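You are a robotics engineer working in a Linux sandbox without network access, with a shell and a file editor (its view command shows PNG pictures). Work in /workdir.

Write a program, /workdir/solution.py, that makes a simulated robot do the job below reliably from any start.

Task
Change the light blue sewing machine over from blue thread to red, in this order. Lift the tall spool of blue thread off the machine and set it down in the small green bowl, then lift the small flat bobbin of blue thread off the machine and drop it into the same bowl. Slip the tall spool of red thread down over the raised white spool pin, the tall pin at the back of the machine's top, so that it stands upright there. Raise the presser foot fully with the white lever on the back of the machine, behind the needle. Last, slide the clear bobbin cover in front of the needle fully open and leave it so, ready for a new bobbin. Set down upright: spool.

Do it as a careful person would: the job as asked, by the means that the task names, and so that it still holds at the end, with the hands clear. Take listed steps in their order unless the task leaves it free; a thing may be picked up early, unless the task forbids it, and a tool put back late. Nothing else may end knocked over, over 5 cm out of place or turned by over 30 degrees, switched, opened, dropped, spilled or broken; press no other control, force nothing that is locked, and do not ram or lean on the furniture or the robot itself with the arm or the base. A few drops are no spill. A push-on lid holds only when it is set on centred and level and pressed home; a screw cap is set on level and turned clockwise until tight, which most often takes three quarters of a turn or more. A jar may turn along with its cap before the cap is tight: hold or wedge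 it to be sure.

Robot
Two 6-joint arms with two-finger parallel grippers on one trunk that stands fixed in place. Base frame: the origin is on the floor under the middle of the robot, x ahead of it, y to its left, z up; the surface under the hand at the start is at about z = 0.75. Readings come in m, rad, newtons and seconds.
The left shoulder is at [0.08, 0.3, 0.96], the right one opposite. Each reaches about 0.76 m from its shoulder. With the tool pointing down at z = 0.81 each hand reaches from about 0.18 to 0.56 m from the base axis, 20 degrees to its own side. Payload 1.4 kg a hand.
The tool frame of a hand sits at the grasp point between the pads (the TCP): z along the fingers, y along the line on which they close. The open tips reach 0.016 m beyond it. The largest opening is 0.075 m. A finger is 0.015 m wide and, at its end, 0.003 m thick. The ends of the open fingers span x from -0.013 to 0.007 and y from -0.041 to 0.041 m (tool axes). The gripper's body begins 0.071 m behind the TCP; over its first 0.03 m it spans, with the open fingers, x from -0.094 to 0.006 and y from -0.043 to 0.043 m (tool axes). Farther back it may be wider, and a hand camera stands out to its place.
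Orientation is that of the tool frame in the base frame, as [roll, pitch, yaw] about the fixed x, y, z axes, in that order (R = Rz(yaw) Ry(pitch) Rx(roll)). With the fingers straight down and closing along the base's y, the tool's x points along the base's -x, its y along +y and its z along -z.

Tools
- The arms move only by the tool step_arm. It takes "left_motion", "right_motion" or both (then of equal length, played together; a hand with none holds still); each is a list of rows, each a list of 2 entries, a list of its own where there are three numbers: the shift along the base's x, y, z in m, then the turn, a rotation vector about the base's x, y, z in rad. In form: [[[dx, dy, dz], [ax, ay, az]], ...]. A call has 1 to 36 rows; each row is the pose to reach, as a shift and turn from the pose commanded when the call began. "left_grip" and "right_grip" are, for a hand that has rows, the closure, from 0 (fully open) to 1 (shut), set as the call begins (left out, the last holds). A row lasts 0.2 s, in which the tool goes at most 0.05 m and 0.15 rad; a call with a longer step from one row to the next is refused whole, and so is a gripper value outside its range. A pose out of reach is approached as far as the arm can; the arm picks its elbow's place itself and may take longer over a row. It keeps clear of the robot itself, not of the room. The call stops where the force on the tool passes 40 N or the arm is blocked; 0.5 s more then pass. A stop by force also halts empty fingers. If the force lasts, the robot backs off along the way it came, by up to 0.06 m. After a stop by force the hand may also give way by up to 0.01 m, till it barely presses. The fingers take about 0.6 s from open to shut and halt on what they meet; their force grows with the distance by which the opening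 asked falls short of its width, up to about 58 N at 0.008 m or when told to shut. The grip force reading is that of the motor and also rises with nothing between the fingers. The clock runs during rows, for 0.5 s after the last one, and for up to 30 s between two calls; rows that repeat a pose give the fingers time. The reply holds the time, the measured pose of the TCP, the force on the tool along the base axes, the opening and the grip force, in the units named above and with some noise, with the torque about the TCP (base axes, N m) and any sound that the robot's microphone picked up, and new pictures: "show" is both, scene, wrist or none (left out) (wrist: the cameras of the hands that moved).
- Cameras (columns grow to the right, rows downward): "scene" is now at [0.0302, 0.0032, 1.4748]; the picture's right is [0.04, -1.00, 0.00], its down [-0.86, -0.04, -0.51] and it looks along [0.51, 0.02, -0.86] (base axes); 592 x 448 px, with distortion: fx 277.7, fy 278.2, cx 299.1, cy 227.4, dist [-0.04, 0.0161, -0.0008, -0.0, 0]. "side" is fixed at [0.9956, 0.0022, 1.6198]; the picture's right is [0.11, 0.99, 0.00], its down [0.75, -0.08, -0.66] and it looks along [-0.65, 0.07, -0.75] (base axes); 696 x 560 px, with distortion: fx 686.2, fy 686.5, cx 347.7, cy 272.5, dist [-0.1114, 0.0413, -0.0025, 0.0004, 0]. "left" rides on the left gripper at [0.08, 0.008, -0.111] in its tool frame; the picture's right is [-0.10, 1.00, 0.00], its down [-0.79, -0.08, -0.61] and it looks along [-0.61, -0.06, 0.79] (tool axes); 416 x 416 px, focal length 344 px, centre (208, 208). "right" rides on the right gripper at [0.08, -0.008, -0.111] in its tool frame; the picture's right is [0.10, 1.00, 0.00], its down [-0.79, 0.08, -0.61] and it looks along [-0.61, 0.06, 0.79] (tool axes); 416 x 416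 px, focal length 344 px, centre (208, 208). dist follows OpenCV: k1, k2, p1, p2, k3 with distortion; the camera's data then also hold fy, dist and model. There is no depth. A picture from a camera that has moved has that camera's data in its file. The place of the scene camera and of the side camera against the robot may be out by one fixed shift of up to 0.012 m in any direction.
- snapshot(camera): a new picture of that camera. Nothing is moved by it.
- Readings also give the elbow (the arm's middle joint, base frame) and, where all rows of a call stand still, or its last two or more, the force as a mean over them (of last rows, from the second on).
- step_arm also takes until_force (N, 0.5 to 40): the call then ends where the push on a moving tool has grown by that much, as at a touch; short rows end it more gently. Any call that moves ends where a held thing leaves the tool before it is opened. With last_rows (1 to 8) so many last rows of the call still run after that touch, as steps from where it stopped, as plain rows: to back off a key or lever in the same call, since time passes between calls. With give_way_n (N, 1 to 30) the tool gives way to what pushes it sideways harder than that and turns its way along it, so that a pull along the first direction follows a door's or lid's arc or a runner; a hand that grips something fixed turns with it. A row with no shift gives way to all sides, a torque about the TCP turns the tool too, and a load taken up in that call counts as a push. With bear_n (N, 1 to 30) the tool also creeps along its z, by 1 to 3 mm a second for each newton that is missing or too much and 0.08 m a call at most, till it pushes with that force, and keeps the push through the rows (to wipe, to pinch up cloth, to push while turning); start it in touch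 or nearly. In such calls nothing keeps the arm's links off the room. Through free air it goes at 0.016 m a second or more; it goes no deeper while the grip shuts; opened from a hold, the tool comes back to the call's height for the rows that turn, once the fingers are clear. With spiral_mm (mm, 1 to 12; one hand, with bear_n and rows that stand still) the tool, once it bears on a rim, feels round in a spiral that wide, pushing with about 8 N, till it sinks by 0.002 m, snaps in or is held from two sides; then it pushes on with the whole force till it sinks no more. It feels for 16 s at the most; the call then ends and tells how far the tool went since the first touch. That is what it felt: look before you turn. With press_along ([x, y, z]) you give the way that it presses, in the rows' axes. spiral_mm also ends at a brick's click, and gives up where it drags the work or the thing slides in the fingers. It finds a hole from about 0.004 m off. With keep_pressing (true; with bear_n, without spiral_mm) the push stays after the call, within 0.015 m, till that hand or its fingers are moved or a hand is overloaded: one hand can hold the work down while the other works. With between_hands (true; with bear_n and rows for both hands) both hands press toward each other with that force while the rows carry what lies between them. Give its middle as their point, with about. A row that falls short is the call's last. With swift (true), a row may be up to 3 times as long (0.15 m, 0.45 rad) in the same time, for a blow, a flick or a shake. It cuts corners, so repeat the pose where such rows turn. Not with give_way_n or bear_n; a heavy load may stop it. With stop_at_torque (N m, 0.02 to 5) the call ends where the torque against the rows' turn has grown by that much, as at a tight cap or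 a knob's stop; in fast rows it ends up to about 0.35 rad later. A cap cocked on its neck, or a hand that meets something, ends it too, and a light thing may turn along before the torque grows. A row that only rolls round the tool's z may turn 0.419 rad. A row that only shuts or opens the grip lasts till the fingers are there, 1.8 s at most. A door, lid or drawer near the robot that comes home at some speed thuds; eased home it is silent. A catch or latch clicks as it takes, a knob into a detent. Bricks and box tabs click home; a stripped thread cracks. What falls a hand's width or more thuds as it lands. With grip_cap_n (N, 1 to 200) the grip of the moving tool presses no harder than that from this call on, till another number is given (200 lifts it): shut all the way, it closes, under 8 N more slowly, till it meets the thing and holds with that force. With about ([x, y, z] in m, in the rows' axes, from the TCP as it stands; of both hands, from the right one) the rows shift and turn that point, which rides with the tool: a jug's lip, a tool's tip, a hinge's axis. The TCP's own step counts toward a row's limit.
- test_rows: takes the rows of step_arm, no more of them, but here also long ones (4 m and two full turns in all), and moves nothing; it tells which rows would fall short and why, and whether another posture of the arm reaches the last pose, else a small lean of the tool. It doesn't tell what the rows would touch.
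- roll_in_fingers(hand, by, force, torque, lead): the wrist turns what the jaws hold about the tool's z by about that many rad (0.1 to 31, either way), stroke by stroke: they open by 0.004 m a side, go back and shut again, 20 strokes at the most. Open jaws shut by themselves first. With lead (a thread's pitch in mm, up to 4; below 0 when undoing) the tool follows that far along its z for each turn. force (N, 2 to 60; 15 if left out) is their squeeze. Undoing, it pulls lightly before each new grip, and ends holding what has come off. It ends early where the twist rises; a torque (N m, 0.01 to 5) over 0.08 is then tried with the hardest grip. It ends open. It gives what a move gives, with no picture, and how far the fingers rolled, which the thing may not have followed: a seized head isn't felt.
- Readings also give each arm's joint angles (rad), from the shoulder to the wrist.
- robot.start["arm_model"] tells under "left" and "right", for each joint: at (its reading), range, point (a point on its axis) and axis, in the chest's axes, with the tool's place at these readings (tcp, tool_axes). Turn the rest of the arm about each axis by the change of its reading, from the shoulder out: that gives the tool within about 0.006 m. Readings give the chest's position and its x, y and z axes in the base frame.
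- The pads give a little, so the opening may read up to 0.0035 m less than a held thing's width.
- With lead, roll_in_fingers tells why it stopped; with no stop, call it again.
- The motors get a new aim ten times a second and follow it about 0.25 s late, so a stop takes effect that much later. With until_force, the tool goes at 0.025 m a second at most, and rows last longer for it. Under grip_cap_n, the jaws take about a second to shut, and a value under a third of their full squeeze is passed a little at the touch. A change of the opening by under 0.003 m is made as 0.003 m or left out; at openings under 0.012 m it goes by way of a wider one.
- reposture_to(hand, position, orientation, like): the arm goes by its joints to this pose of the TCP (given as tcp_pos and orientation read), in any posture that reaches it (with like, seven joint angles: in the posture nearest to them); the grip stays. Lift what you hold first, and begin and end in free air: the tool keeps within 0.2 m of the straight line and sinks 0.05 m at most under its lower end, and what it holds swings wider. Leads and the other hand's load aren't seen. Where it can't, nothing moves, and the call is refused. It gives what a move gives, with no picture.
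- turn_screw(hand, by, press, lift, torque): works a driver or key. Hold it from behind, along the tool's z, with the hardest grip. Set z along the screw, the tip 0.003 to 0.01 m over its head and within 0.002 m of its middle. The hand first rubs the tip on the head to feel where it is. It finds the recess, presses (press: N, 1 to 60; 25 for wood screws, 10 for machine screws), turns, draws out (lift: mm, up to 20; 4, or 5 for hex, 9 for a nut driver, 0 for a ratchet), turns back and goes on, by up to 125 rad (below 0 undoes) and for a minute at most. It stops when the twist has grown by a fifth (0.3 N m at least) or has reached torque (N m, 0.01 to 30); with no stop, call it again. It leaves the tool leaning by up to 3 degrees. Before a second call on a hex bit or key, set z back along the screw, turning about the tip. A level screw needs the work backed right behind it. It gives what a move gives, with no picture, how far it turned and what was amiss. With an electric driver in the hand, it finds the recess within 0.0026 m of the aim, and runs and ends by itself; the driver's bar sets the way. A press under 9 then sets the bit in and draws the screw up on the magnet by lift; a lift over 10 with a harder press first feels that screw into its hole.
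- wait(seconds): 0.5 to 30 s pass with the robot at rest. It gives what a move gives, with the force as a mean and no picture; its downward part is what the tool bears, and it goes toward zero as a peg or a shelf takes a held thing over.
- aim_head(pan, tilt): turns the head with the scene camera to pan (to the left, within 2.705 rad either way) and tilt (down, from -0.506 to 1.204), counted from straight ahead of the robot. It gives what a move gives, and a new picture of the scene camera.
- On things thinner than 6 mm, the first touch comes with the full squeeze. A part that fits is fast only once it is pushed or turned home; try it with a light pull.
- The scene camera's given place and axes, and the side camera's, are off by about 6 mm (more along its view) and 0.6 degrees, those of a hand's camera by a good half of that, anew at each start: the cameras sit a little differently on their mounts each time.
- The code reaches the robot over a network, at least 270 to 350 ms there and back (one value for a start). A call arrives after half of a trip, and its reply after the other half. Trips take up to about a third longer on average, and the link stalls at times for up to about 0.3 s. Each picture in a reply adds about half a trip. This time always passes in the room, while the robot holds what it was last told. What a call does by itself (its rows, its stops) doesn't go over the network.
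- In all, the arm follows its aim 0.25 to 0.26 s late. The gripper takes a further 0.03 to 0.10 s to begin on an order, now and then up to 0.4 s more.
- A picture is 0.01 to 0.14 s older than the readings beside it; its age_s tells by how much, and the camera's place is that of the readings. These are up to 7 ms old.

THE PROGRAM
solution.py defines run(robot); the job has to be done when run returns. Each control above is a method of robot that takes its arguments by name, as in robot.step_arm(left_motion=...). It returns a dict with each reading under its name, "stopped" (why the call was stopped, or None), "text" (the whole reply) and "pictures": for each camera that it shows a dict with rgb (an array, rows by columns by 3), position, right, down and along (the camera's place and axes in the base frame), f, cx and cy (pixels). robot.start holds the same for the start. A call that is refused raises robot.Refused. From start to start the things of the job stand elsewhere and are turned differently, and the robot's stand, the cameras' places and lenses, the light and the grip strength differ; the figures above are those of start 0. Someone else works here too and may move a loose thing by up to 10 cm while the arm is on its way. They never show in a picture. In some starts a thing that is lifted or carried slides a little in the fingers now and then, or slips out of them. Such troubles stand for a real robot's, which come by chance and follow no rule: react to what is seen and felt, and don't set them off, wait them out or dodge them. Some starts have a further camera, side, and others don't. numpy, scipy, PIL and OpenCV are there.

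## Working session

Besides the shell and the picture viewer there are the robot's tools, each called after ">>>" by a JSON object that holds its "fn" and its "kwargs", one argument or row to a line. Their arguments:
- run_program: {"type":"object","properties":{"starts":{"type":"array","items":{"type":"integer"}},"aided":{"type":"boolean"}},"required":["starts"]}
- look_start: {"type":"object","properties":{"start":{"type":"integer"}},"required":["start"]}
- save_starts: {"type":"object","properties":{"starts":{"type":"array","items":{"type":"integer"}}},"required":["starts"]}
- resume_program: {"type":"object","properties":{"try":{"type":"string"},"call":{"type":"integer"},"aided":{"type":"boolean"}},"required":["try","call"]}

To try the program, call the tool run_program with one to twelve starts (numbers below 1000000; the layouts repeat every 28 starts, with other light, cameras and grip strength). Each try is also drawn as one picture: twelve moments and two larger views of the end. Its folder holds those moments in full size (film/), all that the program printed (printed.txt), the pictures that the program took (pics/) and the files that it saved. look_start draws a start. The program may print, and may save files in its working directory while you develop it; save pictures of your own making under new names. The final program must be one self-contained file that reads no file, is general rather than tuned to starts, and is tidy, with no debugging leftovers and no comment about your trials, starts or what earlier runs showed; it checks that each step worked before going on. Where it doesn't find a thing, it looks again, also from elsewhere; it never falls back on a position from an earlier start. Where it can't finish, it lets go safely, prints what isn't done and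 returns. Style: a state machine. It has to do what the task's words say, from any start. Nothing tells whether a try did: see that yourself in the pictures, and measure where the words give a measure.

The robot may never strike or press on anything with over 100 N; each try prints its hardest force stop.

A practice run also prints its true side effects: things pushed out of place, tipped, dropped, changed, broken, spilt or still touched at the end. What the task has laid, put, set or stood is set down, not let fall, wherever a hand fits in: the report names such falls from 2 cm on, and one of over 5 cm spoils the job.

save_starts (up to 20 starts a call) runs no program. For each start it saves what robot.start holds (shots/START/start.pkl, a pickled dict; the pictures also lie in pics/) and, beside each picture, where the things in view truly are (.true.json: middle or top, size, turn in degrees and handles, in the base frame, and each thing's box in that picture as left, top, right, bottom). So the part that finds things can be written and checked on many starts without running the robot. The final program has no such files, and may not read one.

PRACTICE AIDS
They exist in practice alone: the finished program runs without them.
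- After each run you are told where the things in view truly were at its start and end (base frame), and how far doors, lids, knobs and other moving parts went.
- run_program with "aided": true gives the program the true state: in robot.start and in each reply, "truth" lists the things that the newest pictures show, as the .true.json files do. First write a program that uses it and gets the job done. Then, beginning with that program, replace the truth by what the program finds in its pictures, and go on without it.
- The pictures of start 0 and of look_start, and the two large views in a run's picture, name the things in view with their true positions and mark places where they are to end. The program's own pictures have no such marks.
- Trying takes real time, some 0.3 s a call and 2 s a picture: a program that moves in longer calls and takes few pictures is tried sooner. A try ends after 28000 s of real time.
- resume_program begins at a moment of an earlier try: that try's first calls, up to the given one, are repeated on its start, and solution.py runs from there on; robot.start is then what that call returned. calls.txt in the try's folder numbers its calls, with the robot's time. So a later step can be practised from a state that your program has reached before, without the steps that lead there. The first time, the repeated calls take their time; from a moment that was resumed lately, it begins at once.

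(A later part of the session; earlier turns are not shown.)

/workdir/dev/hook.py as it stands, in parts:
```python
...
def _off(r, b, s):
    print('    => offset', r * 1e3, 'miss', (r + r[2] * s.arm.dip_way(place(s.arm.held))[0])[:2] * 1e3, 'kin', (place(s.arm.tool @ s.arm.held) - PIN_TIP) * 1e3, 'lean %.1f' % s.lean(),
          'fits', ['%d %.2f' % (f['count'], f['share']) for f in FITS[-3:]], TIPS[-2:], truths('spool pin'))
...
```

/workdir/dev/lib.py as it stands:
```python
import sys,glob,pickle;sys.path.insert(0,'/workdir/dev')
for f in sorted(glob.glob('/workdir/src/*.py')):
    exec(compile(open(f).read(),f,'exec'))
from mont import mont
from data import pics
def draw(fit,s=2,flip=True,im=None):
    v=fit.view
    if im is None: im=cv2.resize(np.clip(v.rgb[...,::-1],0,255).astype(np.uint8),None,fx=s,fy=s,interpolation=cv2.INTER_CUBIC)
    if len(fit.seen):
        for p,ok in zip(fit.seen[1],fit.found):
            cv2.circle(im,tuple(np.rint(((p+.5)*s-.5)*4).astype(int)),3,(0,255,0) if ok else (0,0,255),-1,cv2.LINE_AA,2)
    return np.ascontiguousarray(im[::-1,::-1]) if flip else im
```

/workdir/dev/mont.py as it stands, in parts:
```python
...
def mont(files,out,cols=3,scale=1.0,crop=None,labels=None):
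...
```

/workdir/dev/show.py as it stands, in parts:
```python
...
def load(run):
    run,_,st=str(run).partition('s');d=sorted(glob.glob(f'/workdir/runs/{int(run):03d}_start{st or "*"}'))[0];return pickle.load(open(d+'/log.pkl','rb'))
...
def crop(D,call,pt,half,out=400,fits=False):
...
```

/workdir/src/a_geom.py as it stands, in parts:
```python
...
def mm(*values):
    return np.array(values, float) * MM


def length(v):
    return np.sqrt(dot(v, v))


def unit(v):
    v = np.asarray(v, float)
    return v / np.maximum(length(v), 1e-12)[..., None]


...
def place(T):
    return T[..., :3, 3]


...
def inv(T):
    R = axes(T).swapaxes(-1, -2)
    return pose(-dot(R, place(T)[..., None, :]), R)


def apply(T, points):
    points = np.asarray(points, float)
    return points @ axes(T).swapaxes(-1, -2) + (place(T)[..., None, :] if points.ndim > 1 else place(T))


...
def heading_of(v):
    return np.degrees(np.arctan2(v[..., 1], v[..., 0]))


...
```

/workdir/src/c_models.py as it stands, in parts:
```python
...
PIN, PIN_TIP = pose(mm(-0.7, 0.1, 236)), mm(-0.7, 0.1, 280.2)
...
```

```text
truly, at the end (base frame, m): thread spool middle [0.305, -0.099, 0.779], turned 61.0 degrees; small bowl middle [0.306, -0.103, 0.773], turned 13.0 degrees; wound bobbin middle [0.306, -0.127, 0.765], turned 31.0 degrees; thread spool middle [0.65, -0.034, 1.008], turned -107.0 degrees; spool pin seat top [0.65, -0.033, 0.986], turned 0.0 degrees; presser foot lever middle [0.501, 0.01, 0.913], turned to 54.9 degrees (shut 0.0, open 55.0); bobbin cover middle [0.503, -0.125, 0.816], slid to 0.034 (shut 0.0, open 0.034); tension dial middle [0.517, -0.105, 0.954], turned to 80.0 degrees (shut 0.0, open 160.0); stitch dial middle [0.574, -0.12, 0.947], turned to 40.0 degrees (shut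 0.0, open 280.0); needle bar middle [0.502, -0.051, 0.873], slid to 0.0002 (shut 0.0, open 0.022); presser foot middle [0.5, -0.038, 0.851], slid to 0.0078 (shut 0.0, open 0.008); wound bobbin middle [0.535, -0.23, 0.756], turned 0.0 degrees; empty bobbin middle [0.545, -0.35, 0.756], turned 0.0 degrees; sewing machine middle [0.573, -0.064, 0.875], turned 0.0 degrees
truly, parts that move: presser foot lever turns from 0 (shut) to 55 (open) degrees: -0 at the start, -0 to 55 on the way, 54.9 at the end; bobbin cover slides from 0 (shut) to 34 (open) mm: 0 at the start, 0 to 34 on the way, 34 at the end; tension dial turns from 0 (shut) to 160 (open) degrees: 80 at the start, 80 to 80 on the way, 80 at the end; stitch dial turns from 0 (shut) to 280 (open) degrees: 40 at the start, 40 to 40 on the way, 40 at the end; presser foot slides from 0 (shut) to 8 (open) mm: -0 at the start, -0 to 7.8 on the way, 7.8 at the end; reverse lever slides from 0 (shut) to 12 (open) mm: -0 at the start, -0 to -0 on the way, -0 at the end; accessory drawer slides from 0 (shut) to 60 (open) mm: 0 at the start, 0 to 0 on the way, 0 at the end; handwheel turns from 0 (shut) to 360 (open) degrees: -0 at the start, -0 to -0 on the way, 0 at the end

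start 93: the program ran to its end; ended at 566 s after 212 calls; force stops 0; side effects: none; picture: runs/033_start93/film.png
truly, at the start (base frame, m): thread spool middle [0.65, -0.033, 1.008], turned 0.0 degrees; small bowl middle [0.332, -0.178, 0.773], turned -52.0 degrees; wound bobbin middle [0.67, -0.056, 0.996], turned 0.0 degrees; thread spool middle [0.691, 0.018, 0.772], turned -174.0 degrees; spool pin seat top [0.65, -0.033, 0.986], turned 0.0 degrees; presser foot lever middle [0.501, 0.009, 0.885], turned to -0.0 degrees (shut 0.0, open 55.0); wound bobbin middle [0.535, -0.23, 0.756], turned 0.0 degrees; empty bobbin middle [0.545, -0.35, 0.756], turned 0.0 degrees; tension dial middle [0.517, -0.104, 0.954], turned to 80.0 degrees (shut 0.0, open 160.0); stitch dial middle [0.574, -0.12, 0.947], turned to 40.0 degrees (shut 0.0, open 280.0); presser foot middle [0.5, -0.038, 0.843], slid to -0.0 (shut 0.0, open 0.008); dotted cotton patch middle [0.602, -0.486, 0.751], its own corners [[0.539, -0.574, 0.751], [0.667, -0.568, 0.751], [0.662, -0.401, 0.751], [0.535, -0.408, 0.752]], 100% lying open; sewing machine middle [0.573, -0.063, 0.875], turned 0.0 degrees; reverse lever middle [0.655, -0.113, 0.851], slid to -0.0 (shut 0.0, open 0.012); accessory drawer middle [0.615, -0.085, 0.767], slid to 0.0 (shut 0.0, open 0.06); thread spool middle [0.725, -0.34, 0.772], turned 0.0 degrees
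truly, at the end (base frame, m): thread spool middle [0.329, -0.172, 0.779], turned 65.0 degrees; small bowl middle [0.332, -0.178, 0.773], turned -52.0 degrees; wound bobbin middle [0.331, -0.202, 0.766], turned 43.0 degrees; thread spool middle [0.649, -0.033, 1.008], turned -125.0 degrees; spool pin seat top [0.65, -0.033, 0.986], turned 0.0 degrees; presser foot lever middle [0.501, 0.01, 0.913], turned to 54.9 degrees (shut 0.0, open 55.0); bobbin cover middle [0.503, -0.125, 0.816], slid to 0.034 (shut 0.0, open 0.034); tension dial middle [0.517, -0.105, 0.954], turned to 80.0 degrees (shut 0.0, open 160.0); stitch dial middle [0.574, -0.12, 0.947], turned to 40.0 degrees (shut 0.0, open 280.0); needle bar middle [0.502, -0.051, 0.873], slid to 0.0002 (shut 0.0, open 0.022); wound bobbin middle [0.535, -0.23, 0.756], turned 0.0 degrees; presser foot middle [0.5, -0.038, 0.851], slid to 0.0078 (shut 0.0, open 0.008); empty bobbin middle [0.545, -0.35, 0.756], turned 0.0 degrees; sewing machine middle [0.573, -0.064, 0.875], turned 0.0 degrees
truly, parts that move: presser foot lever turns from 0 (shut) to 55 (open) degrees: -0 at the start, -0 to 55 on the way, 54.9 at the end; tension dial turns from 0 (shut) to 160 (open) degrees: 80 at the start, 80 to 80 on the way, 80 at the end; stitch dial turns from 0 (shut) to 280 (open) degrees: 40 at the start, 40 to 40 on the way, 40 at the end; presser foot slides from 0 (shut) to 8 (open) mm: -0 at the start, -0 to 7.8 on the way, 7.8 at the end; reverse lever slides from 0 (shut) to 12 (open) mm: -0 at the start, -0 to -0 on the way, -0 at the end; accessory drawer slides from 0 (shut) to 60 (open) mm: 0 at the start, 0 to 0 on the way, 0 at the end; winder spindle turns from 0 (shut) to 360 (open) degrees: -0 at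 the start, -0 to 0.4 on the way, 0.4 at the end; handwheel turns from 0 (shut) to 360 (open) degrees: -0 at the start, -0 to -0 on the way, 0 at the end

start 94: the program ran to its end; ended at 575 s after 215 calls; force stops 0; side effects: none; picture: runs/033_start94/film.png
truly, at the start (base frame, m): thread spool middle [0.65, -0.033, 1.008], turned 0.0 degrees; small bowl middle [0.335, -0.189, 0.773], turned -94.0 degrees; wound bobbin middle [0.67, -0.056, 0.996], turned 0.0 degrees; thread spool middle [0.713, 0.114, 0.772], turned -57.0 degrees; spool pin seat top [0.65, -0.033, 0.986], turned 0.0 degrees; presser foot lever middle [0.501, 0.009, 0.885], turned to -0.0 degrees (shut 0.0, open 55.0); bobbin cover middle [0.503, -0.091, 0.816], slid to 0.0 (shut 0.0, open 0.034); empty bobbin middle [0.545, -0.35, 0.756], turned 0.0 degrees; wound bobbin middle [0.535, -0.23, 0.756], turned 0.0 degrees; stitch dial middle [0.574, -0.12, 0.947], turned to 40.0 degrees (shut 0.0, open 280.0); presser foot middle [0.5, -0.038, 0.843], slid to -0.0 (shut 0.0, open 0.008); dotted cotton patch middle [0.602, -0.486, 0.751], its own corners [[0.539, -0.574, 0.751], [0.667, -0.568, 0.751], [0.662, -0.401, 0.751], [0.535, -0.408, 0.752]], 100% lying open; sewing machine middle [0.573, -0.063, 0.875], turned 0.0 degrees; reverse lever middle [0.655, -0.113, 0.851], slid to -0.0 (shut 0.0, open 0.012); accessory drawer middle [0.615, -0.085, 0.767], slid to 0.0 (shut 0.0, open 0.06); thread spool middle [0.725, -0.34, 0.772], turned 0.0 degrees
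truly, at the end (base frame, m): thread spool middle [0.336, -0.185, 0.779], turned 45.0 degrees; small bowl middle [0.335, -0.189, 0.773], turned -94.0 degrees; wound bobbin middle [0.326, -0.205, 0.763], turned 8.0 degrees; thread spool middle [0.65, -0.032, 1.008], turned -56.0 degrees; spool pin seat top [0.65, -0.033, 0.986], turned 0.0 degrees; presser foot lever middle [0.501, 0.01, 0.913], turned to 54.9 degrees (shut 0.0, open 55.0); bobbin cover middle [0.503, -0.125, 0.816], slid to 0.034 (shut 0.0, open 0.034); tension dial middle [0.517, -0.105, 0.954], turned to 80.0 degrees (shut 0.0, open 160.0); stitch dial middle [0.574, -0.12, 0.947], turned to 40.0 degrees (shut 0.0, open 280.0); needle bar middle [0.502, -0.051, 0.873], slid to 0.0002 (shut 0.0, open 0.022); presser foot middle [0.5, -0.038, 0.851], slid to 0.0078 (shut 0.0, open 0.008); wound bobbin middle [0.535, -0.23, 0.756], turned 0.0 degrees; empty bobbin middle [0.545, -0.35, 0.756], turned 0.0 degrees; sewing machine middle [0.573, -0.064, 0.875], turned 0.0 degrees
truly, parts that move: presser foot lever turns from 0 (shut) to 55 (open) degrees: -0 at the start, -0 to 55 on the way, 54.9 at the end; bobbin cover slides from 0 (shut) to 34 (open) mm: 0 at the start, 0 to 34 on the way, 34 at the end; stitch dial turns from 0 (shut) to 280 (open) degrees: 40 at the start, 40 to 40 on the way, 40 at the end; presser foot slides from 0 (shut) to 8 (open) mm: -0 at the start, -0 to 7.8 on the way, 7.8 at the end; reverse lever slides from 0 (shut) to 12 (open) mm: -0 at the start, -0 to -0 on the way, -0 at the end; accessory drawer slides from 0 (shut) to 60 (open) mm: 0 at the start, 0 to 0 on the way, 0 at the end; handwheel turns from 0 (shut) to 360 (open) degrees: -0 at the start, -0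 to -0 on the way, -0 at the end; power switch slides from 0 (shut) to 10 (open) mm: -0 at the start, -0 to -0 on the way, -0 at the end

start 95: the program ran to its end; ended at 762 s after 314 calls; force stops 0; side effects: none; picture: runs/033_start95/film.png
truly, at the start (base frame, m): thread spool middle [0.65, -0.083, 1.008], turned 0.0 degrees; small bowl middle [0.288, -0.209, 0.773], turned -92.0 degrees; wound bobbin middle [0.67, -0.106, 0.996], turned 0.0 degrees; thread spool middle [0.717, 0.064, 0.772], turned -46.0 degrees; spool pin seat top [0.65, -0.083, 0.986], turned 0.0 degrees; presser foot lever middle [0.501, -0.041, 0.885], turned to -0.0 degrees (shut 0.0, open 55.0); bobbin cover middle [0.503, -0.141, 0.816], slid to 0.0 (shut 0.0, open 0.034); wound bobbin middle [0.535, -0.28, 0.756], turned 0.0 degrees; empty bobbin middle [0.545, -0.4, 0.756], turned 0.0 degrees; stitch dial middle [0.574, -0.17, 0.947], turned to 40.0 degrees (shut 0.0, open 280.0); presser foot middle [0.5, -0.088, 0.843], slid to -0.0 (shut 0.0, open 0.008); sewing machine middle [0.573, -0.113, 0.875], turned 0.0 degrees; reverse lever middle [0.655, -0.163, 0.851], slid to -0.0 (shut 0.0, open 0.012); accessory drawer middle [0.615, -0.135, 0.767], slid to 0.0 (shut 0.0, open 0.06); dotted cotton patch middle [0.602, -0.536, 0.751], its own corners [[0.539, -0.624, 0.751], [0.667, -0.618, 0.751], [0.662, -0.451, 0.751], [0.535, -0.458, 0.752]], 100% lying open; power switch middle [0.713, -0.141, 0.853], slid to -0.0 (shut 0.0, open 0.01)
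truly, at the end (base frame, m): thread spool middle [0.29, -0.205, 0.779], turned 48.0 degrees; small bowl middle [0.288, -0.209, 0.773], turned -92.0 degrees; wound bobbin middle [0.28, -0.227, 0.763], turned -16.0 degrees; thread spool middle [0.65, -0.084, 1.008], turned -60.0 degrees; spool pin seat top [0.65, -0.083, 0.986], turned 0.0 degrees; presser foot lever middle [0.501, -0.04, 0.913], turned to 54.9 degrees (shut 0.0, open 55.0); bobbin cover middle [0.503, -0.175, 0.816], slid to 0.034 (shut 0.0, open 0.034); tension dial middle [0.517, -0.155, 0.954], turned to 80.0 degrees (shut 0.0, open 160.0); stitch dial middle [0.574, -0.17, 0.947], turned to 40.0 degrees (shut 0.0, open 280.0); needle bar middle [0.502, -0.101, 0.873], slid to 0.0002 (shut 0.0, open 0.022); presser foot middle [0.5, -0.088, 0.851], slid to 0.0078 (shut 0.0, open 0.008); wound bobbin middle [0.535, -0.28, 0.756], turned 0.0 degrees; sewing machine middle [0.573, -0.114, 0.875], turned 0.0 degrees; empty bobbin middle [0.545, -0.4, 0.756], turned 0.0 degrees; winder spindle middle [0.67, -0.106, 0.995], turned to -1.4 degrees (shut 0.0, open 360.0)
truly, parts that move: presser foot lever turns from 0 (shut) to 55 (open) degrees: -0 at the start, -0 to 55 on the way, 54.9 at the end; bobbin cover slides from 0 (shut) to 34 (open) mm: 0 at the start, 0 to 34 on the way, 34 at the end; stitch dial turns from 0 (shut) to 280 (open) degrees: 40 at the start, 40 to 40 on the way, 40 at the end; presser foot slides from 0 (shut) to 8 (open) mm: -0 at the start, -0 to 7.8 on the way, 7.8 at the end; reverse lever slides from 0 (shut) to 12 (open) mm: -0 at the start, -0 to -0 on the way, -0 at the end; accessory drawer slides from 0 (shut) to 60 (open) mm: 0 at the start, 0 to 0 on the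 way, 0 at the end; power switch slides from 0 (shut) to 10 (open) mm: -0 at the start, -0 to -0 on the way, -0 at the end; handwheel turns from 0 (shut) to 360 (open) degrees: -0 at the start, -0 to -0 on the way, 0 at the end
SLIP_ON_PIN: the spool missed the pin
SLIP_ON_PIN: the spool missed the pin
SLIP_ON_PIN: the spool missed the pin

start 96: the program ran to its end; ended at 500 s after 193 calls; force stops 0; side effects: none; picture: runs/033_start96/film.png
truly, at the start (base frame, m): thread spool middle [0.65, 0.017, 1.008], turned 0.0 degrees; small bowl middle [0.34, -0.201, 0.773], turned -130.0 degrees; wound bobbin middle [0.67, -0.006, 0.996], turned 0.0 degrees; thread spool middle [0.695, 0.133, 0.772], turned 41.0 degrees; spool pin seat top [0.65, 0.017, 0.986], turned 0.0 degrees; presser foot lever middle [0.501, 0.059, 0.885], turned to -0.0 degrees (shut 0.0, open 55.0); bobbin cover middle [0.503, -0.041, 0.816], slid to 0.0 (shut 0.0, open 0.034); empty bobbin middle [0.545, -0.3, 0.756], turned 0.0 degrees; wound bobbin middle [0.535, -0.18, 0.756], turned 0.0 degrees; dotted cotton patch middle [0.602, -0.436, 0.751], its own corners [[0.539, -0.524, 0.751], [0.667, -0.518, 0.751], [0.662, -0.351, 0.751], [0.535, -0.358, 0.752]], 100% lying open; stitch dial middle [0.574, -0.07, 0.947], turned to 40.0 degrees (shut 0.0, open 280.0); presser foot middle [0.5, 0.012, 0.843], slid to -0.0 (shut 0.0, open 0.008); sewing machine middle [0.573, -0.013, 0.875], turned 0.0 degrees; thread spool middle [0.725, -0.29, 0.772], turned 0.0 degrees; reverse lever middle [0.655, -0.063, 0.851], slid to -0.0 (shut 0.0, open 0.012); accessory drawer middle [0.615, -0.035, 0.767], slid to 0.0 (shut 0.0, open 0.06)
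truly, at the end (base frame, m): thread spool middle [0.343, -0.202, 0.779], turned -60.0 degrees; small bowl middle [0.34, -0.201, 0.773], turned -129.0 degrees; wound bobbin middle [0.338, -0.226, 0.766], turned 38.0 degrees; thread spool middle [0.65, 0.018, 1.008], turned 16.0 degrees; spool pin seat top [0.65, 0.017, 0.986], turned 0.0 degrees; presser foot lever middle [0.501, 0.06, 0.913], turned to 54.9 degrees (shut 0.0, open 55.0); bobbin cover middle [0.503, -0.075, 0.816], slid to 0.034 (shut 0.0, open 0.034); tension dial middle [0.517, -0.055, 0.954], turned to 80.0 degrees (shut 0.0, open 160.0); stitch dial middle [0.574, -0.07, 0.947], turned to 40.0 degrees (shut 0.0, open 280.0); empty bobbin middle [0.545, -0.3, 0.756], turned 0.0 degrees; wound bobbin middle [0.535, -0.18, 0.756], turned 0.0 degrees; needle bar middle [0.502, -0.001, 0.873], slid to 0.0004 (shut 0.0, open 0.022); presser foot middle [0.5, 0.012, 0.851], slid to 0.0078 (shut 0.0, open 0.008)
truly, parts that move: presser foot lever turns from 0 (shut) to 55 (open) degrees: -0 at the start, -0 to 55 on the way, 54.9 at the end; bobbin cover slides from 0 (shut) to 34 (open) mm: 0 at the start, 0 to 34 on the way, 34 at the end; stitch dial turns from 0 (shut) to 280 (open) degrees: 40 at the start, 40 to 40 on the way, 40 at the end; presser foot slides from 0 (shut) to 8 (open) mm: -0 at the start, -0 to 7.8 on the way, 7.8 at the end; reverse lever slides from 0 (shut) to 12 (open) mm: -0 at the start, -0 to -0 on the way, -0 at the end; accessory drawer slides from 0 (shut) to 60 (open) mm: 0 at the start, 0 to 0 on the way, 0 at the end; handwheel turns from 0 (shut) to 360 (open) degrees: -0 at the start, -0 to -0 on the way, -0 at the end; power switch slides from 0 (shut) to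 10 (open) mm: -0 at the start, -0 to -0 on the way, -0 at the end

start 98: the program ran to its end; ended at 636 s after 228 calls; force stops 0; side effects: none; picture: runs/033_start98/film.png
truly, at the start (base frame, m): thread spool middle [0.7, 0.017, 1.008], turned 0.0 degrees; small bowl middle [0.383, -0.085, 0.773], turned 98.0 degrees; wound bobbin middle [0.72, -0.006, 0.996], turned 0.0 degrees; thread spool middle [0.739, 0.143, 0.772], turned 23.0 degrees; spool pin seat top [0.7, 0.017, 0.986], turned 0.0 degrees; presser foot lever middle [0.551, 0.059, 0.885], turned to -0.0 degrees (shut 0.0, open 55.0); bobbin cover middle [0.553, -0.041, 0.816], slid to 0.0 (shut 0.0, open 0.034); empty bobbin middle [0.595, -0.3, 0.756], turned 0.0 degrees; wound bobbin middle [0.585, -0.18, 0.756], turned 0.0 degrees; dotted cotton patch middle [0.652, -0.436, 0.751], its own corners [[0.589, -0.524, 0.751], [0.717, -0.518, 0.751], [0.712, -0.351, 0.751], [0.585, -0.358, 0.752]], 100% lying open; stitch dial middle [0.624, -0.07, 0.947], turned to 40.0 degrees (shut 0.0, open 280.0); presser foot middle [0.55, 0.012, 0.843], slid to -0.0 (shut 0.0, open 0.008); sewing machine middle [0.623, -0.013, 0.875], turned 0.0 degrees; reverse lever middle [0.705, -0.063, 0.851], slid to -0.0 (shut 0.0, open 0.012); thread spool middle [0.775, -0.29, 0.772], turned 0.0 degrees; accessory drawer middle [0.665, -0.035, 0.767], slid to 0.0 (shut 0.0, open 0.06)
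truly, at the end (base frame, m): thread spool middle [0.385, -0.086, 0.779], turned -90.0 degrees; small bowl middle [0.383, -0.085, 0.773], turned 98.0 degrees; wound bobbin middle [0.381, -0.11, 0.766], turned 25.0 degrees; thread spool middle [0.699, 0.016, 1.008], turned 3.0 degrees; spool pin seat top [0.7, 0.017, 0.986], turned 0.0 degrees; presser foot lever middle [0.551, 0.06, 0.913], turned to 54.9 degrees (shut 0.0, open 55.0); bobbin cover middle [0.553, -0.075, 0.816], slid to 0.034 (shut 0.0, open 0.034); tension dial middle [0.567, -0.055, 0.954], turned to 80.0 degrees (shut 0.0, open 160.0); stitch dial middle [0.624, -0.07, 0.947], turned to 40.0 degrees (shut 0.0, open 280.0); empty bobbin middle [0.595, -0.3, 0.756], turned 0.0 degrees; wound bobbin middle [0.585, -0.18, 0.756], turned 0.0 degrees; presser foot middle [0.55, 0.012, 0.851], slid to 0.0078 (shut 0.0, open 0.008); needle bar middle [0.552, -0.001, 0.873], slid to 0.0003 (shut 0.0, open 0.022)
truly, parts that move: presser foot lever turns from 0 (shut) to 55 (open) degrees: -0 at the start, -0 to 55 on the way, 54.9 at the end; bobbin cover slides from 0 (shut) to 34 (open) mm: 0 at the start, 0 to 34 on the way, 34 at the end; stitch dial turns from 0 (shut) to 280 (open) degrees: 40 at the start, 40 to 40 on the way, 40 at the end; presser foot slides from 0 (shut) to 8 (open) mm: -0 at the start, -0 to 7.8 on the way, 7.8 at the end; reverse lever slides from 0 (shut) to 12 (open) mm: -0 at the start, -0 to -0 on the way, -0 at the end; accessory drawer slides from 0 (shut) to 60 (open) mm: 0 at the start, 0 to 0 on the way, 0 at the end; handwheel turns from 0 (shut) to 360 (open) degrees: -0 at the start, -0 to -0 on the way, -0 at the end; power switch slides from 0 (shut) to 10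 (open) mm: -0 at the start, -0 to -0 on the way, -0 at the end
```

```bash
cd /workdir && sed -n '/== GRASP #6[0-9]/,/== RAISE/p' runs/033_start60/out.txt | grep -v "look \|hold \|watch \|glide\|recognise" | sed "s/fits.*\]\] //; s/\[('spool pin', //; s/=> offset//" | cut -c1-130 | head -70; echo; sed -n '/== AIM/,/== RAISE/p' runs/033_start95/out.txt | grep -v "look \|hold \|watch \|glide\|recognise" | sed "s/fits.*\] \[\[/[[/; s/\[('spool pin', //; s/=> offset//" | grep -B2 -A1 "SLIP_ON_PIN #"| cut -c1-160
```

```text
== GRASP #64 t=218
  #67 gap 34.0
  #75 gap 19.1
== CARRY #76 t=422
== DROP_IN_BOWL #77 t=426
  #82 gap 34.0
== CHECK_BOWL #83 t=452
  #86 gap 74.9
    blue in bowl 423
Done: drop the blue bobbin into the bowl.
== FIND #87 t=463
== GRASP #93 t=478
  #96 gap 43.9
  #102 gap 23.8
== CARRY #103 t=516
== AIM_AT_PIN #104 t=519
     [-0.6 -1.7 14.9] miss [ 1.5 -3. ] kin [-0.4  0.2 14.6] lean 2.8 0.032)]
     [-3.5  1.5 18.4] miss [-0.7 -0.2] kin [-3.9  4.1 18.5] lean 0.1 0.032)]
     [-3.6  2.1 17. ] miss [-1.   0.5] kin [-3.8  3.8 16.7] lean 0.2 0.032)]
     [-2.4  2.3 14.7] miss [-0.2  1. ] kin [-3.4  3.5 14. ] lean 0.3 0.032)]
     [-1.1  2.8 16.2] miss [1.3 1.3] kin [-1.7  4.2 15.5] lean 0.2 0.032)]
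     [-0.5  1.  18.1] miss [ 2.2 -0.7] kin [-1.4  2.7 17.6] lean 0.3 0.032)]
     [-3.2  2.5 15.6] miss [-0.9  1.1] kin [-4.2  3.4 14.9] lean 0.1 0.032)]
     [-3.1  2.4 15.9] miss [-0.7  0.9] kin [-4.5  3.1 15.5] lean 0.3 0.032)]
     [-1.5  0.4 15.1] miss [ 0.7 -1. ] kin [-2.6  1.8 14.6] lean 0.0 0.032)]
     [-1.7  0.4 18.8] miss [ 1.1 -1.3] kin [-1.3  1.6 17.6] lean 3.5 0.032)]
     [-1.8  2.4 15.3] miss [0.4 1. ] kin [-0.2  1.5 13.8] lean 0.1 0.032)]
     [-5.8  0.4 17.3] miss [-3.3 -1.2] kin [-0.5  0.6 16. ] lean 0.1 0.032)]
     [-4.  -0.8 14.3] miss [-2. -2.] kin [ 1.2  0.6 12.4] lean 0.1 0.032)]
     [-0.4  2.6 18.5] miss [2.3 0.9] kin [ 1.2  2.2 17. ] lean 0.2 0.032)]
     [-4.4  1.  17.2] miss [-1.8 -0.6] kin [ 0.9  2.5 15.5] lean 0.1 0.032)]
     [ 0.5  3.2 13.9] miss [2.5 2. ] kin [ 1.8  1.8 12.5] lean 0.1 0.032)]
     [ 0.1  2.4 14.8] miss [2.2 1.1] kin [ 1.2  1.3 13.8] lean 0.0 0.032)]
     [-4.8  0.2 15.1] miss [-2.6 -1.1] kin [ 0.   1.  13.5] lean 0.3 0.032)]
AIM_AT_PIN: the spool does not come to rest over the pin
== RECOVER #162 t=706
== CARRY #162 t=706
== AIM_AT_PIN #163 t=709
     [-3.9  2.2 17.2] miss [-1.4  0.6] kin [-2.6  1.3 15.6] lean 0.0 0.032)]
     [-3.7  1.6 17.7] miss [-1. -0.] kin [-4.1  1.8 17. ] lean 3.7 0.032)]
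     [-3.   1.5 13.2] miss [-1.1  0.3] kin [-4.6  2.8 13.3] lean 0.4 0.032)]
     [-2.7  1.7 16.7] miss [-0.2  0.1] kin [-4.2  3.  17. ] lean 0.0 0.032)]
     [-4.2 -2.   3.8] miss [-3.7 -2.3] kin [-2.2  1.6  3.4] lean 1.7 0.032)]
     [-2.1  1.5 18.3] miss [ 0.7 -0.3] kin [-3.4  3.6 18.2] lean 0.2 0.032)]
     [0.3 0.4 4.3] miss [0.8 0. ] kin [-1.1  2.   4.3] lean 1.4 0.032)]
     [-1.3  2.9 16.5] miss [1.2 1.3] kin [-3.   4.4 16.8] lean 0.1 0.032)]
     [-2.1  1.7 15.7] miss [0.3 0.2] kin [-3.9  3.1 16. ] lean 0.2 0.032)]
     [-0.1  0.6  7.4] miss [ 0.9 -0.1] kin [-1.5  1.6  7.3] lean 0.8 0.032)]
     [-2.8  2.6 14.2] miss [-0.7  1.3] kin [-4.4  4.  14.5] lean 0.2 0.032)]
     [-1.9  1.2 17.5] miss [ 0.8 -0.5] kin [-2.8  2.2 17.5] lean 2.2 0.032)]
     [-2.4  1.5 18.1] miss [ 0.4 -0.2] kin [-3.4  3.4 18.1] lean 0.2 0.032)]
     [-0.   0.6  4.2] miss [0.5 0.3] kin [-1.4  2.3  4.1] lean 1.5 0.032)]
== SLIP_ON_PIN #211 t=857
     [ 1.7 -0.2 -3.6] miss [1.3 0.1] kin [-0.1  1.  -3.4] lean 2.3 0.032)]
  #219 gap 44.6
== FIND #220 t=883
  #224 gap 74.9
Done: slip the red spool over the spool pin.
== RAISE_FOOT #225 t=893

     [-2.4 -0.3 15.2] miss [-0.3 -0.1] kin [-2.1  0.6 15.5] lean 0.2 [[-0.1, 0.0, 0.2], [0.1, 0.2, -0.5]] 0.032)]
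     [-0.9  0.1  5. ] miss [-0.3  0.2] kin [-0.9  0.7  4.8] lean 1.1 [[-0.3, 0.2, -0.5], [-0.2, -0.2, -0.4]] 0.032)]
== SLIP_ON_PIN #152 t=715
     [ 1.1  1.8 -3.1] miss [0.7 1.8] kin [ 0.1  0.8 -2.8] lean 1.8 [[-0.3, 0.2, 1.2], [-0.2, -0.3, -0.4]] 0.032)]
--
     [-2.   0.5 15.9] miss [0.2 0.8] kin [-2.4  1.  15.9] lean 0.2 [[-0.3, 0.4, -0.3], [-0.0, -0.2, -0.3]] 0.032)]
     [-0.9  0.6  4.5] miss [-0.3  0.7] kin [-0.9  1.1  4.3] lean 1.1 [[-0.1, 0.5, -0.5], [-0.0, -0.2, -0.3]] 0.032)]
== SLIP_ON_PIN #205 t=867
     [ 2.5  0.4 -4.4] miss [2.  0.4] kin [-0.5  1.1 -4.8] lean 2.3 [[-2.9, 1.0, -0.6], [-0.0, -0.2, -0.4]] 0.032)]
--
     [-2.3 -0.7 17.3] miss [ 0.2 -0.5] kin [-2.6 -0.4 16.9] lean 0.1 [[-0.2, 0.5, -0.5], [0.0, 0.0, -0.4]] 0.032)]
     [-0.3 -0.2  5.3] miss [ 0.4 -0.2] kin [-1.  -0.4  5.7] lean 0.9 [[-0.8, -0.5, 0.9], [-0.0, 0.0, -0.3]] 0.032)]
== SLIP_ON_PIN #221 t=910
     [ 3.5 -1.5 -3.7] miss [ 3.1 -1.6] kin [ 0.2  0.2 -2.8] lean 1.8 [[-3.6, 1.1, 1.4], [-0.0, -0.0, -0.3]] 0.032)]
--
     [-2.4 -0.5 14.4] miss [-0.4 -0.3] kin [-2.9 -1.2 14. ] lean 0.4 [[-0.1, 0.3, -0.2], [-0.0, -0.0, -0.1]] 0.032)]
     [-1.2 -0.3  4.2] miss [-0.7 -0.3] kin [-1.4 -1.4  3.6] lean 1.2 [[0.2, 0.2, -0.3], [-0.0, -0.0, -0.1]] 0.032)]
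== SLIP_ON_PIN #268 t=1031
     [ 0.4  0.2 -3.7] miss [-0.   0.1] kin [ 0.  -0.5 -3.1] lean 1.9 [[-0.0, -0.0, 1.5], [-0.0, -0.1, -0.0]] 0.032)]
```

```bash
cd /workdir && sed -n '/== AIM_AT_PIN #104/,/== RECOVER/p' runs/033_start60/out.txt | grep -v "hold " | sed "s/\[('spool pin', .*//; s/.*=> offset.*fits/      fits/; s/moved.*at/at/" | cut -c1-130 | sed -n '1,8p;33,56p'; sed -n '/== SLIP/,/== RAISE/p' runs/033_start60/out.txt | cut -c1-200; cd dev; cat > /tmp/t.py <<'EOF'
from show import *
D=load('33s60')
cs=[v['call'] for v in D['views'] if v['call']>104 and v['side']=='left'];cs=[cs[0],cs[9],cs[11],cs[-8]];print(cs)
E=load('33s95');es=[v['call'] for v in E['views'] if v['call']>152][0],[v['call'] for v in E['views'] if v['call']>205][0],[v['call'] for v in E['views'] if v['call']>221][0],[v['call'] for v in E['views'] if v['call']>205][0]-3
def cr(D,c,f=None):
    V=[v for v in D['views'] if v['call']==c][0];d=length(apply(inv(V['camera']),PIN_TIP));print(c,V['side'],round(d*1e3),heading_of(PIN_TIP-place(V['camera'])).round(),np.degrees(np.arcsin(unit(place(V['camera'])-PIN_TIP)[2])).round())
    return crop(D,c,PIN_TIP+mm(0,0,0),50,400,False)
ims=[cr(D,c) for c in cs]+[cr(D,c+1) for c in cs]+[cr(E,c) for c in es]+[cr(E,c+1) for c in es]
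mont(ims,'/tmp/m.png',4,1,labels=cs+[c+1 for c in cs]+list(es)+[c+1 for c in es])
EOF
python < /tmp/t.py
```

```text
== AIM_AT_PIN #104 t=519
  #110 l look 33 0.75 BAD at [ -1.3   0.6 329.1] h-30 p37
  #111 r look 158 0.79 ok at [-195.7  -91.2  279.5] h23 p22
    watch 25 0.89 [ 3.1 -1.2  0.9  0.1 -2.8  0. ]
      fits ['49 0.98', '46 0.94', '31 1.00'] [[0.9, 1.3, -0.1], [-0.0, -0.0, 0.2]] 
  #113 l look 31 0.69 BAD at [ -2.4   3.2 332.5] h-30 p39
  #114 r look 154 0.79 ok at [-195.5  -91.1  280.1] h23 p22
    watch 28 0.93 [ 2.5 -1.4  0.2  0.  -1.1  0. ]
      fits ['33 0.60', '7 0.14', '30 1.00'] [[-0.2, -0.3, -0.7], [-0.1, 0.1, -0.6]] 
  #134 l look 38 0.83 BAD at [ -1.1   0.9 328.6] h-30 p40
  #135 r look 159 0.83 ok at [-195.4  -91.1  280.8] h23 p22
    watch 26 0.81 [ 2.  -0.8  0.6  0.  -1.2 -0. ]
      fits ['31 0.60', '32 0.59', '30 1.00'] [[0.2, 0.3, -0.4], [-0.0, 0.0, -0.6]] 
  #137 l look 37 0.82 BAD at [ -1.5   1.7 331.6] h-30 p39
  #138 r look 159 0.82 ok at [-195.4  -91.1  280.9] h23 p22
    watch 23 0.70 [ 2.8 -0.8  1.2  0.  -3.2 -0. ]
      fits ['46 0.96', '28 0.56', '31 1.00'] [[0.5, 0.8, -0.5], [-0.0, 0.1, -0.6]] 
  #140 l look 35 0.74 BAD at [ -0.9   1.9 328.7] h-30 p43
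  #141 r look 164 0.85 ok at [-195.4  -91.1  281. ] h23 p22
    watch 28 0.88 [-1.6  0.4  2.   0.   1.  -0. ]
      fits ['30 0.54', '30 0.56', '28 1.00'] [[0.1, 0.2, -0.6], [-0.0, 0.0, 0.4]] 
  #143 l look 35 0.71 BAD at [ -1.3   0.9 330.8] h-30 p43
  #144 r look 160 0.83 ok at [-195.4  -91.1  280.9] h23 p22
    watch 26 0.81 [-2.   1.2  1.7  0.1  0.8  0. ]
      fits ['26 0.81', '25 0.48', '30 1.00'] [[2.1, 2.6, 0.3], [-0.0, 0.0, 0.1]] 
  #146 l look 36 0.75 BAD at [  0.6   0.8 327.2] h-30 p43
  #147 r look 160 0.82 ok at [-195.5  -91.1  281.1] h23 p22
    watch 24 0.86 [-1.7  0.5  1.8  0.1  1.6 -0. ]
      fits ['24 0.86', '25 0.47', '30 1.00'] [[1.9, 4.2, -0.8], [-0.0, 0.1, 0.2]] 
  #149 l look 32 0.67 BAD at [  0.6   2.6 331.9] h-30 p43
  #150 r look 161 0.83 ok at [-195.5  -91.1  281.2] h23 p22
    watch 30 0.94 [-1.4  0.1  1.9  0.   1.4 -0. ]
== SLIP_ON_PIN #211 t=857
  #213 l look 43 0.73 ok moved [-0.1 -0.1  0.1  0.  -0.  -0. ] at [  3.2  -0.8 310. ] h-30 p43
  #214 r look 177 0.91 ok moved [ 0. -0. -0.  0.  0. -0.] at [-197.5  -93.1  278.3] h22 p20
    hold 43 0.69 [-2.4 -0.6  0.9  0.4  0.1  0.3]
    watch 26 0.84 [ 1.8 -0.5  0.1 -0.  -1.6 -0. ]
    => offset [ 1.7 -0.2 -3.6] miss [1.3 0.1] kin [-0.1  1.  -3.4] lean 2.3 fits ['41 0.49', '45 0.53', '24 0.83'] [[-0.0, -0.0, -0.7], [-0.0, 0.0, 0.5]] [('spool pin', 0.032)]
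  #219 gap 44.6
  #220 glide miss [ 0.  -0.1 -2.3  0.2  0.4  0. ] q3 1.36
== FIND #220 t=883
  #224 gap 74.9
  #225 l look 112 0.79 ok moved [-0.  -0.3 -0.3 -0.   0.   0. ] at [-80.7  42.2 342.2] h-26 p61
    recognise red spool 51 0.98 [ -1.1   0.8 236.3] guess [ -0.7   0.1 236. ] 
Done: slip the red spool over the spool pin.
== RAISE_FOOT #225 t=893
[110, 137, 143, 204]
110 left 150 -34.0 20.0
137 left 153 -35.0 23.0
143 left 155 -35.0 26.0
204 left 154 -35.0 22.0
111 right 358 25.0 -6.0
138 right 357 25.0 -6.0
144 right 357 25.0 -6.0
205 right 360 25.0 -7.0
154 right 127 62.0 -19.0
207 right 127 72.0 -20.0
223 right 127 72.0 -20.0
204 right 125 72.0 -17.0
155 left 249 -35.0 8.0
208 left 250 -5.0 0.0
224 left 249 -30.0 2.0
205 left 250 -5.0 0.0
```

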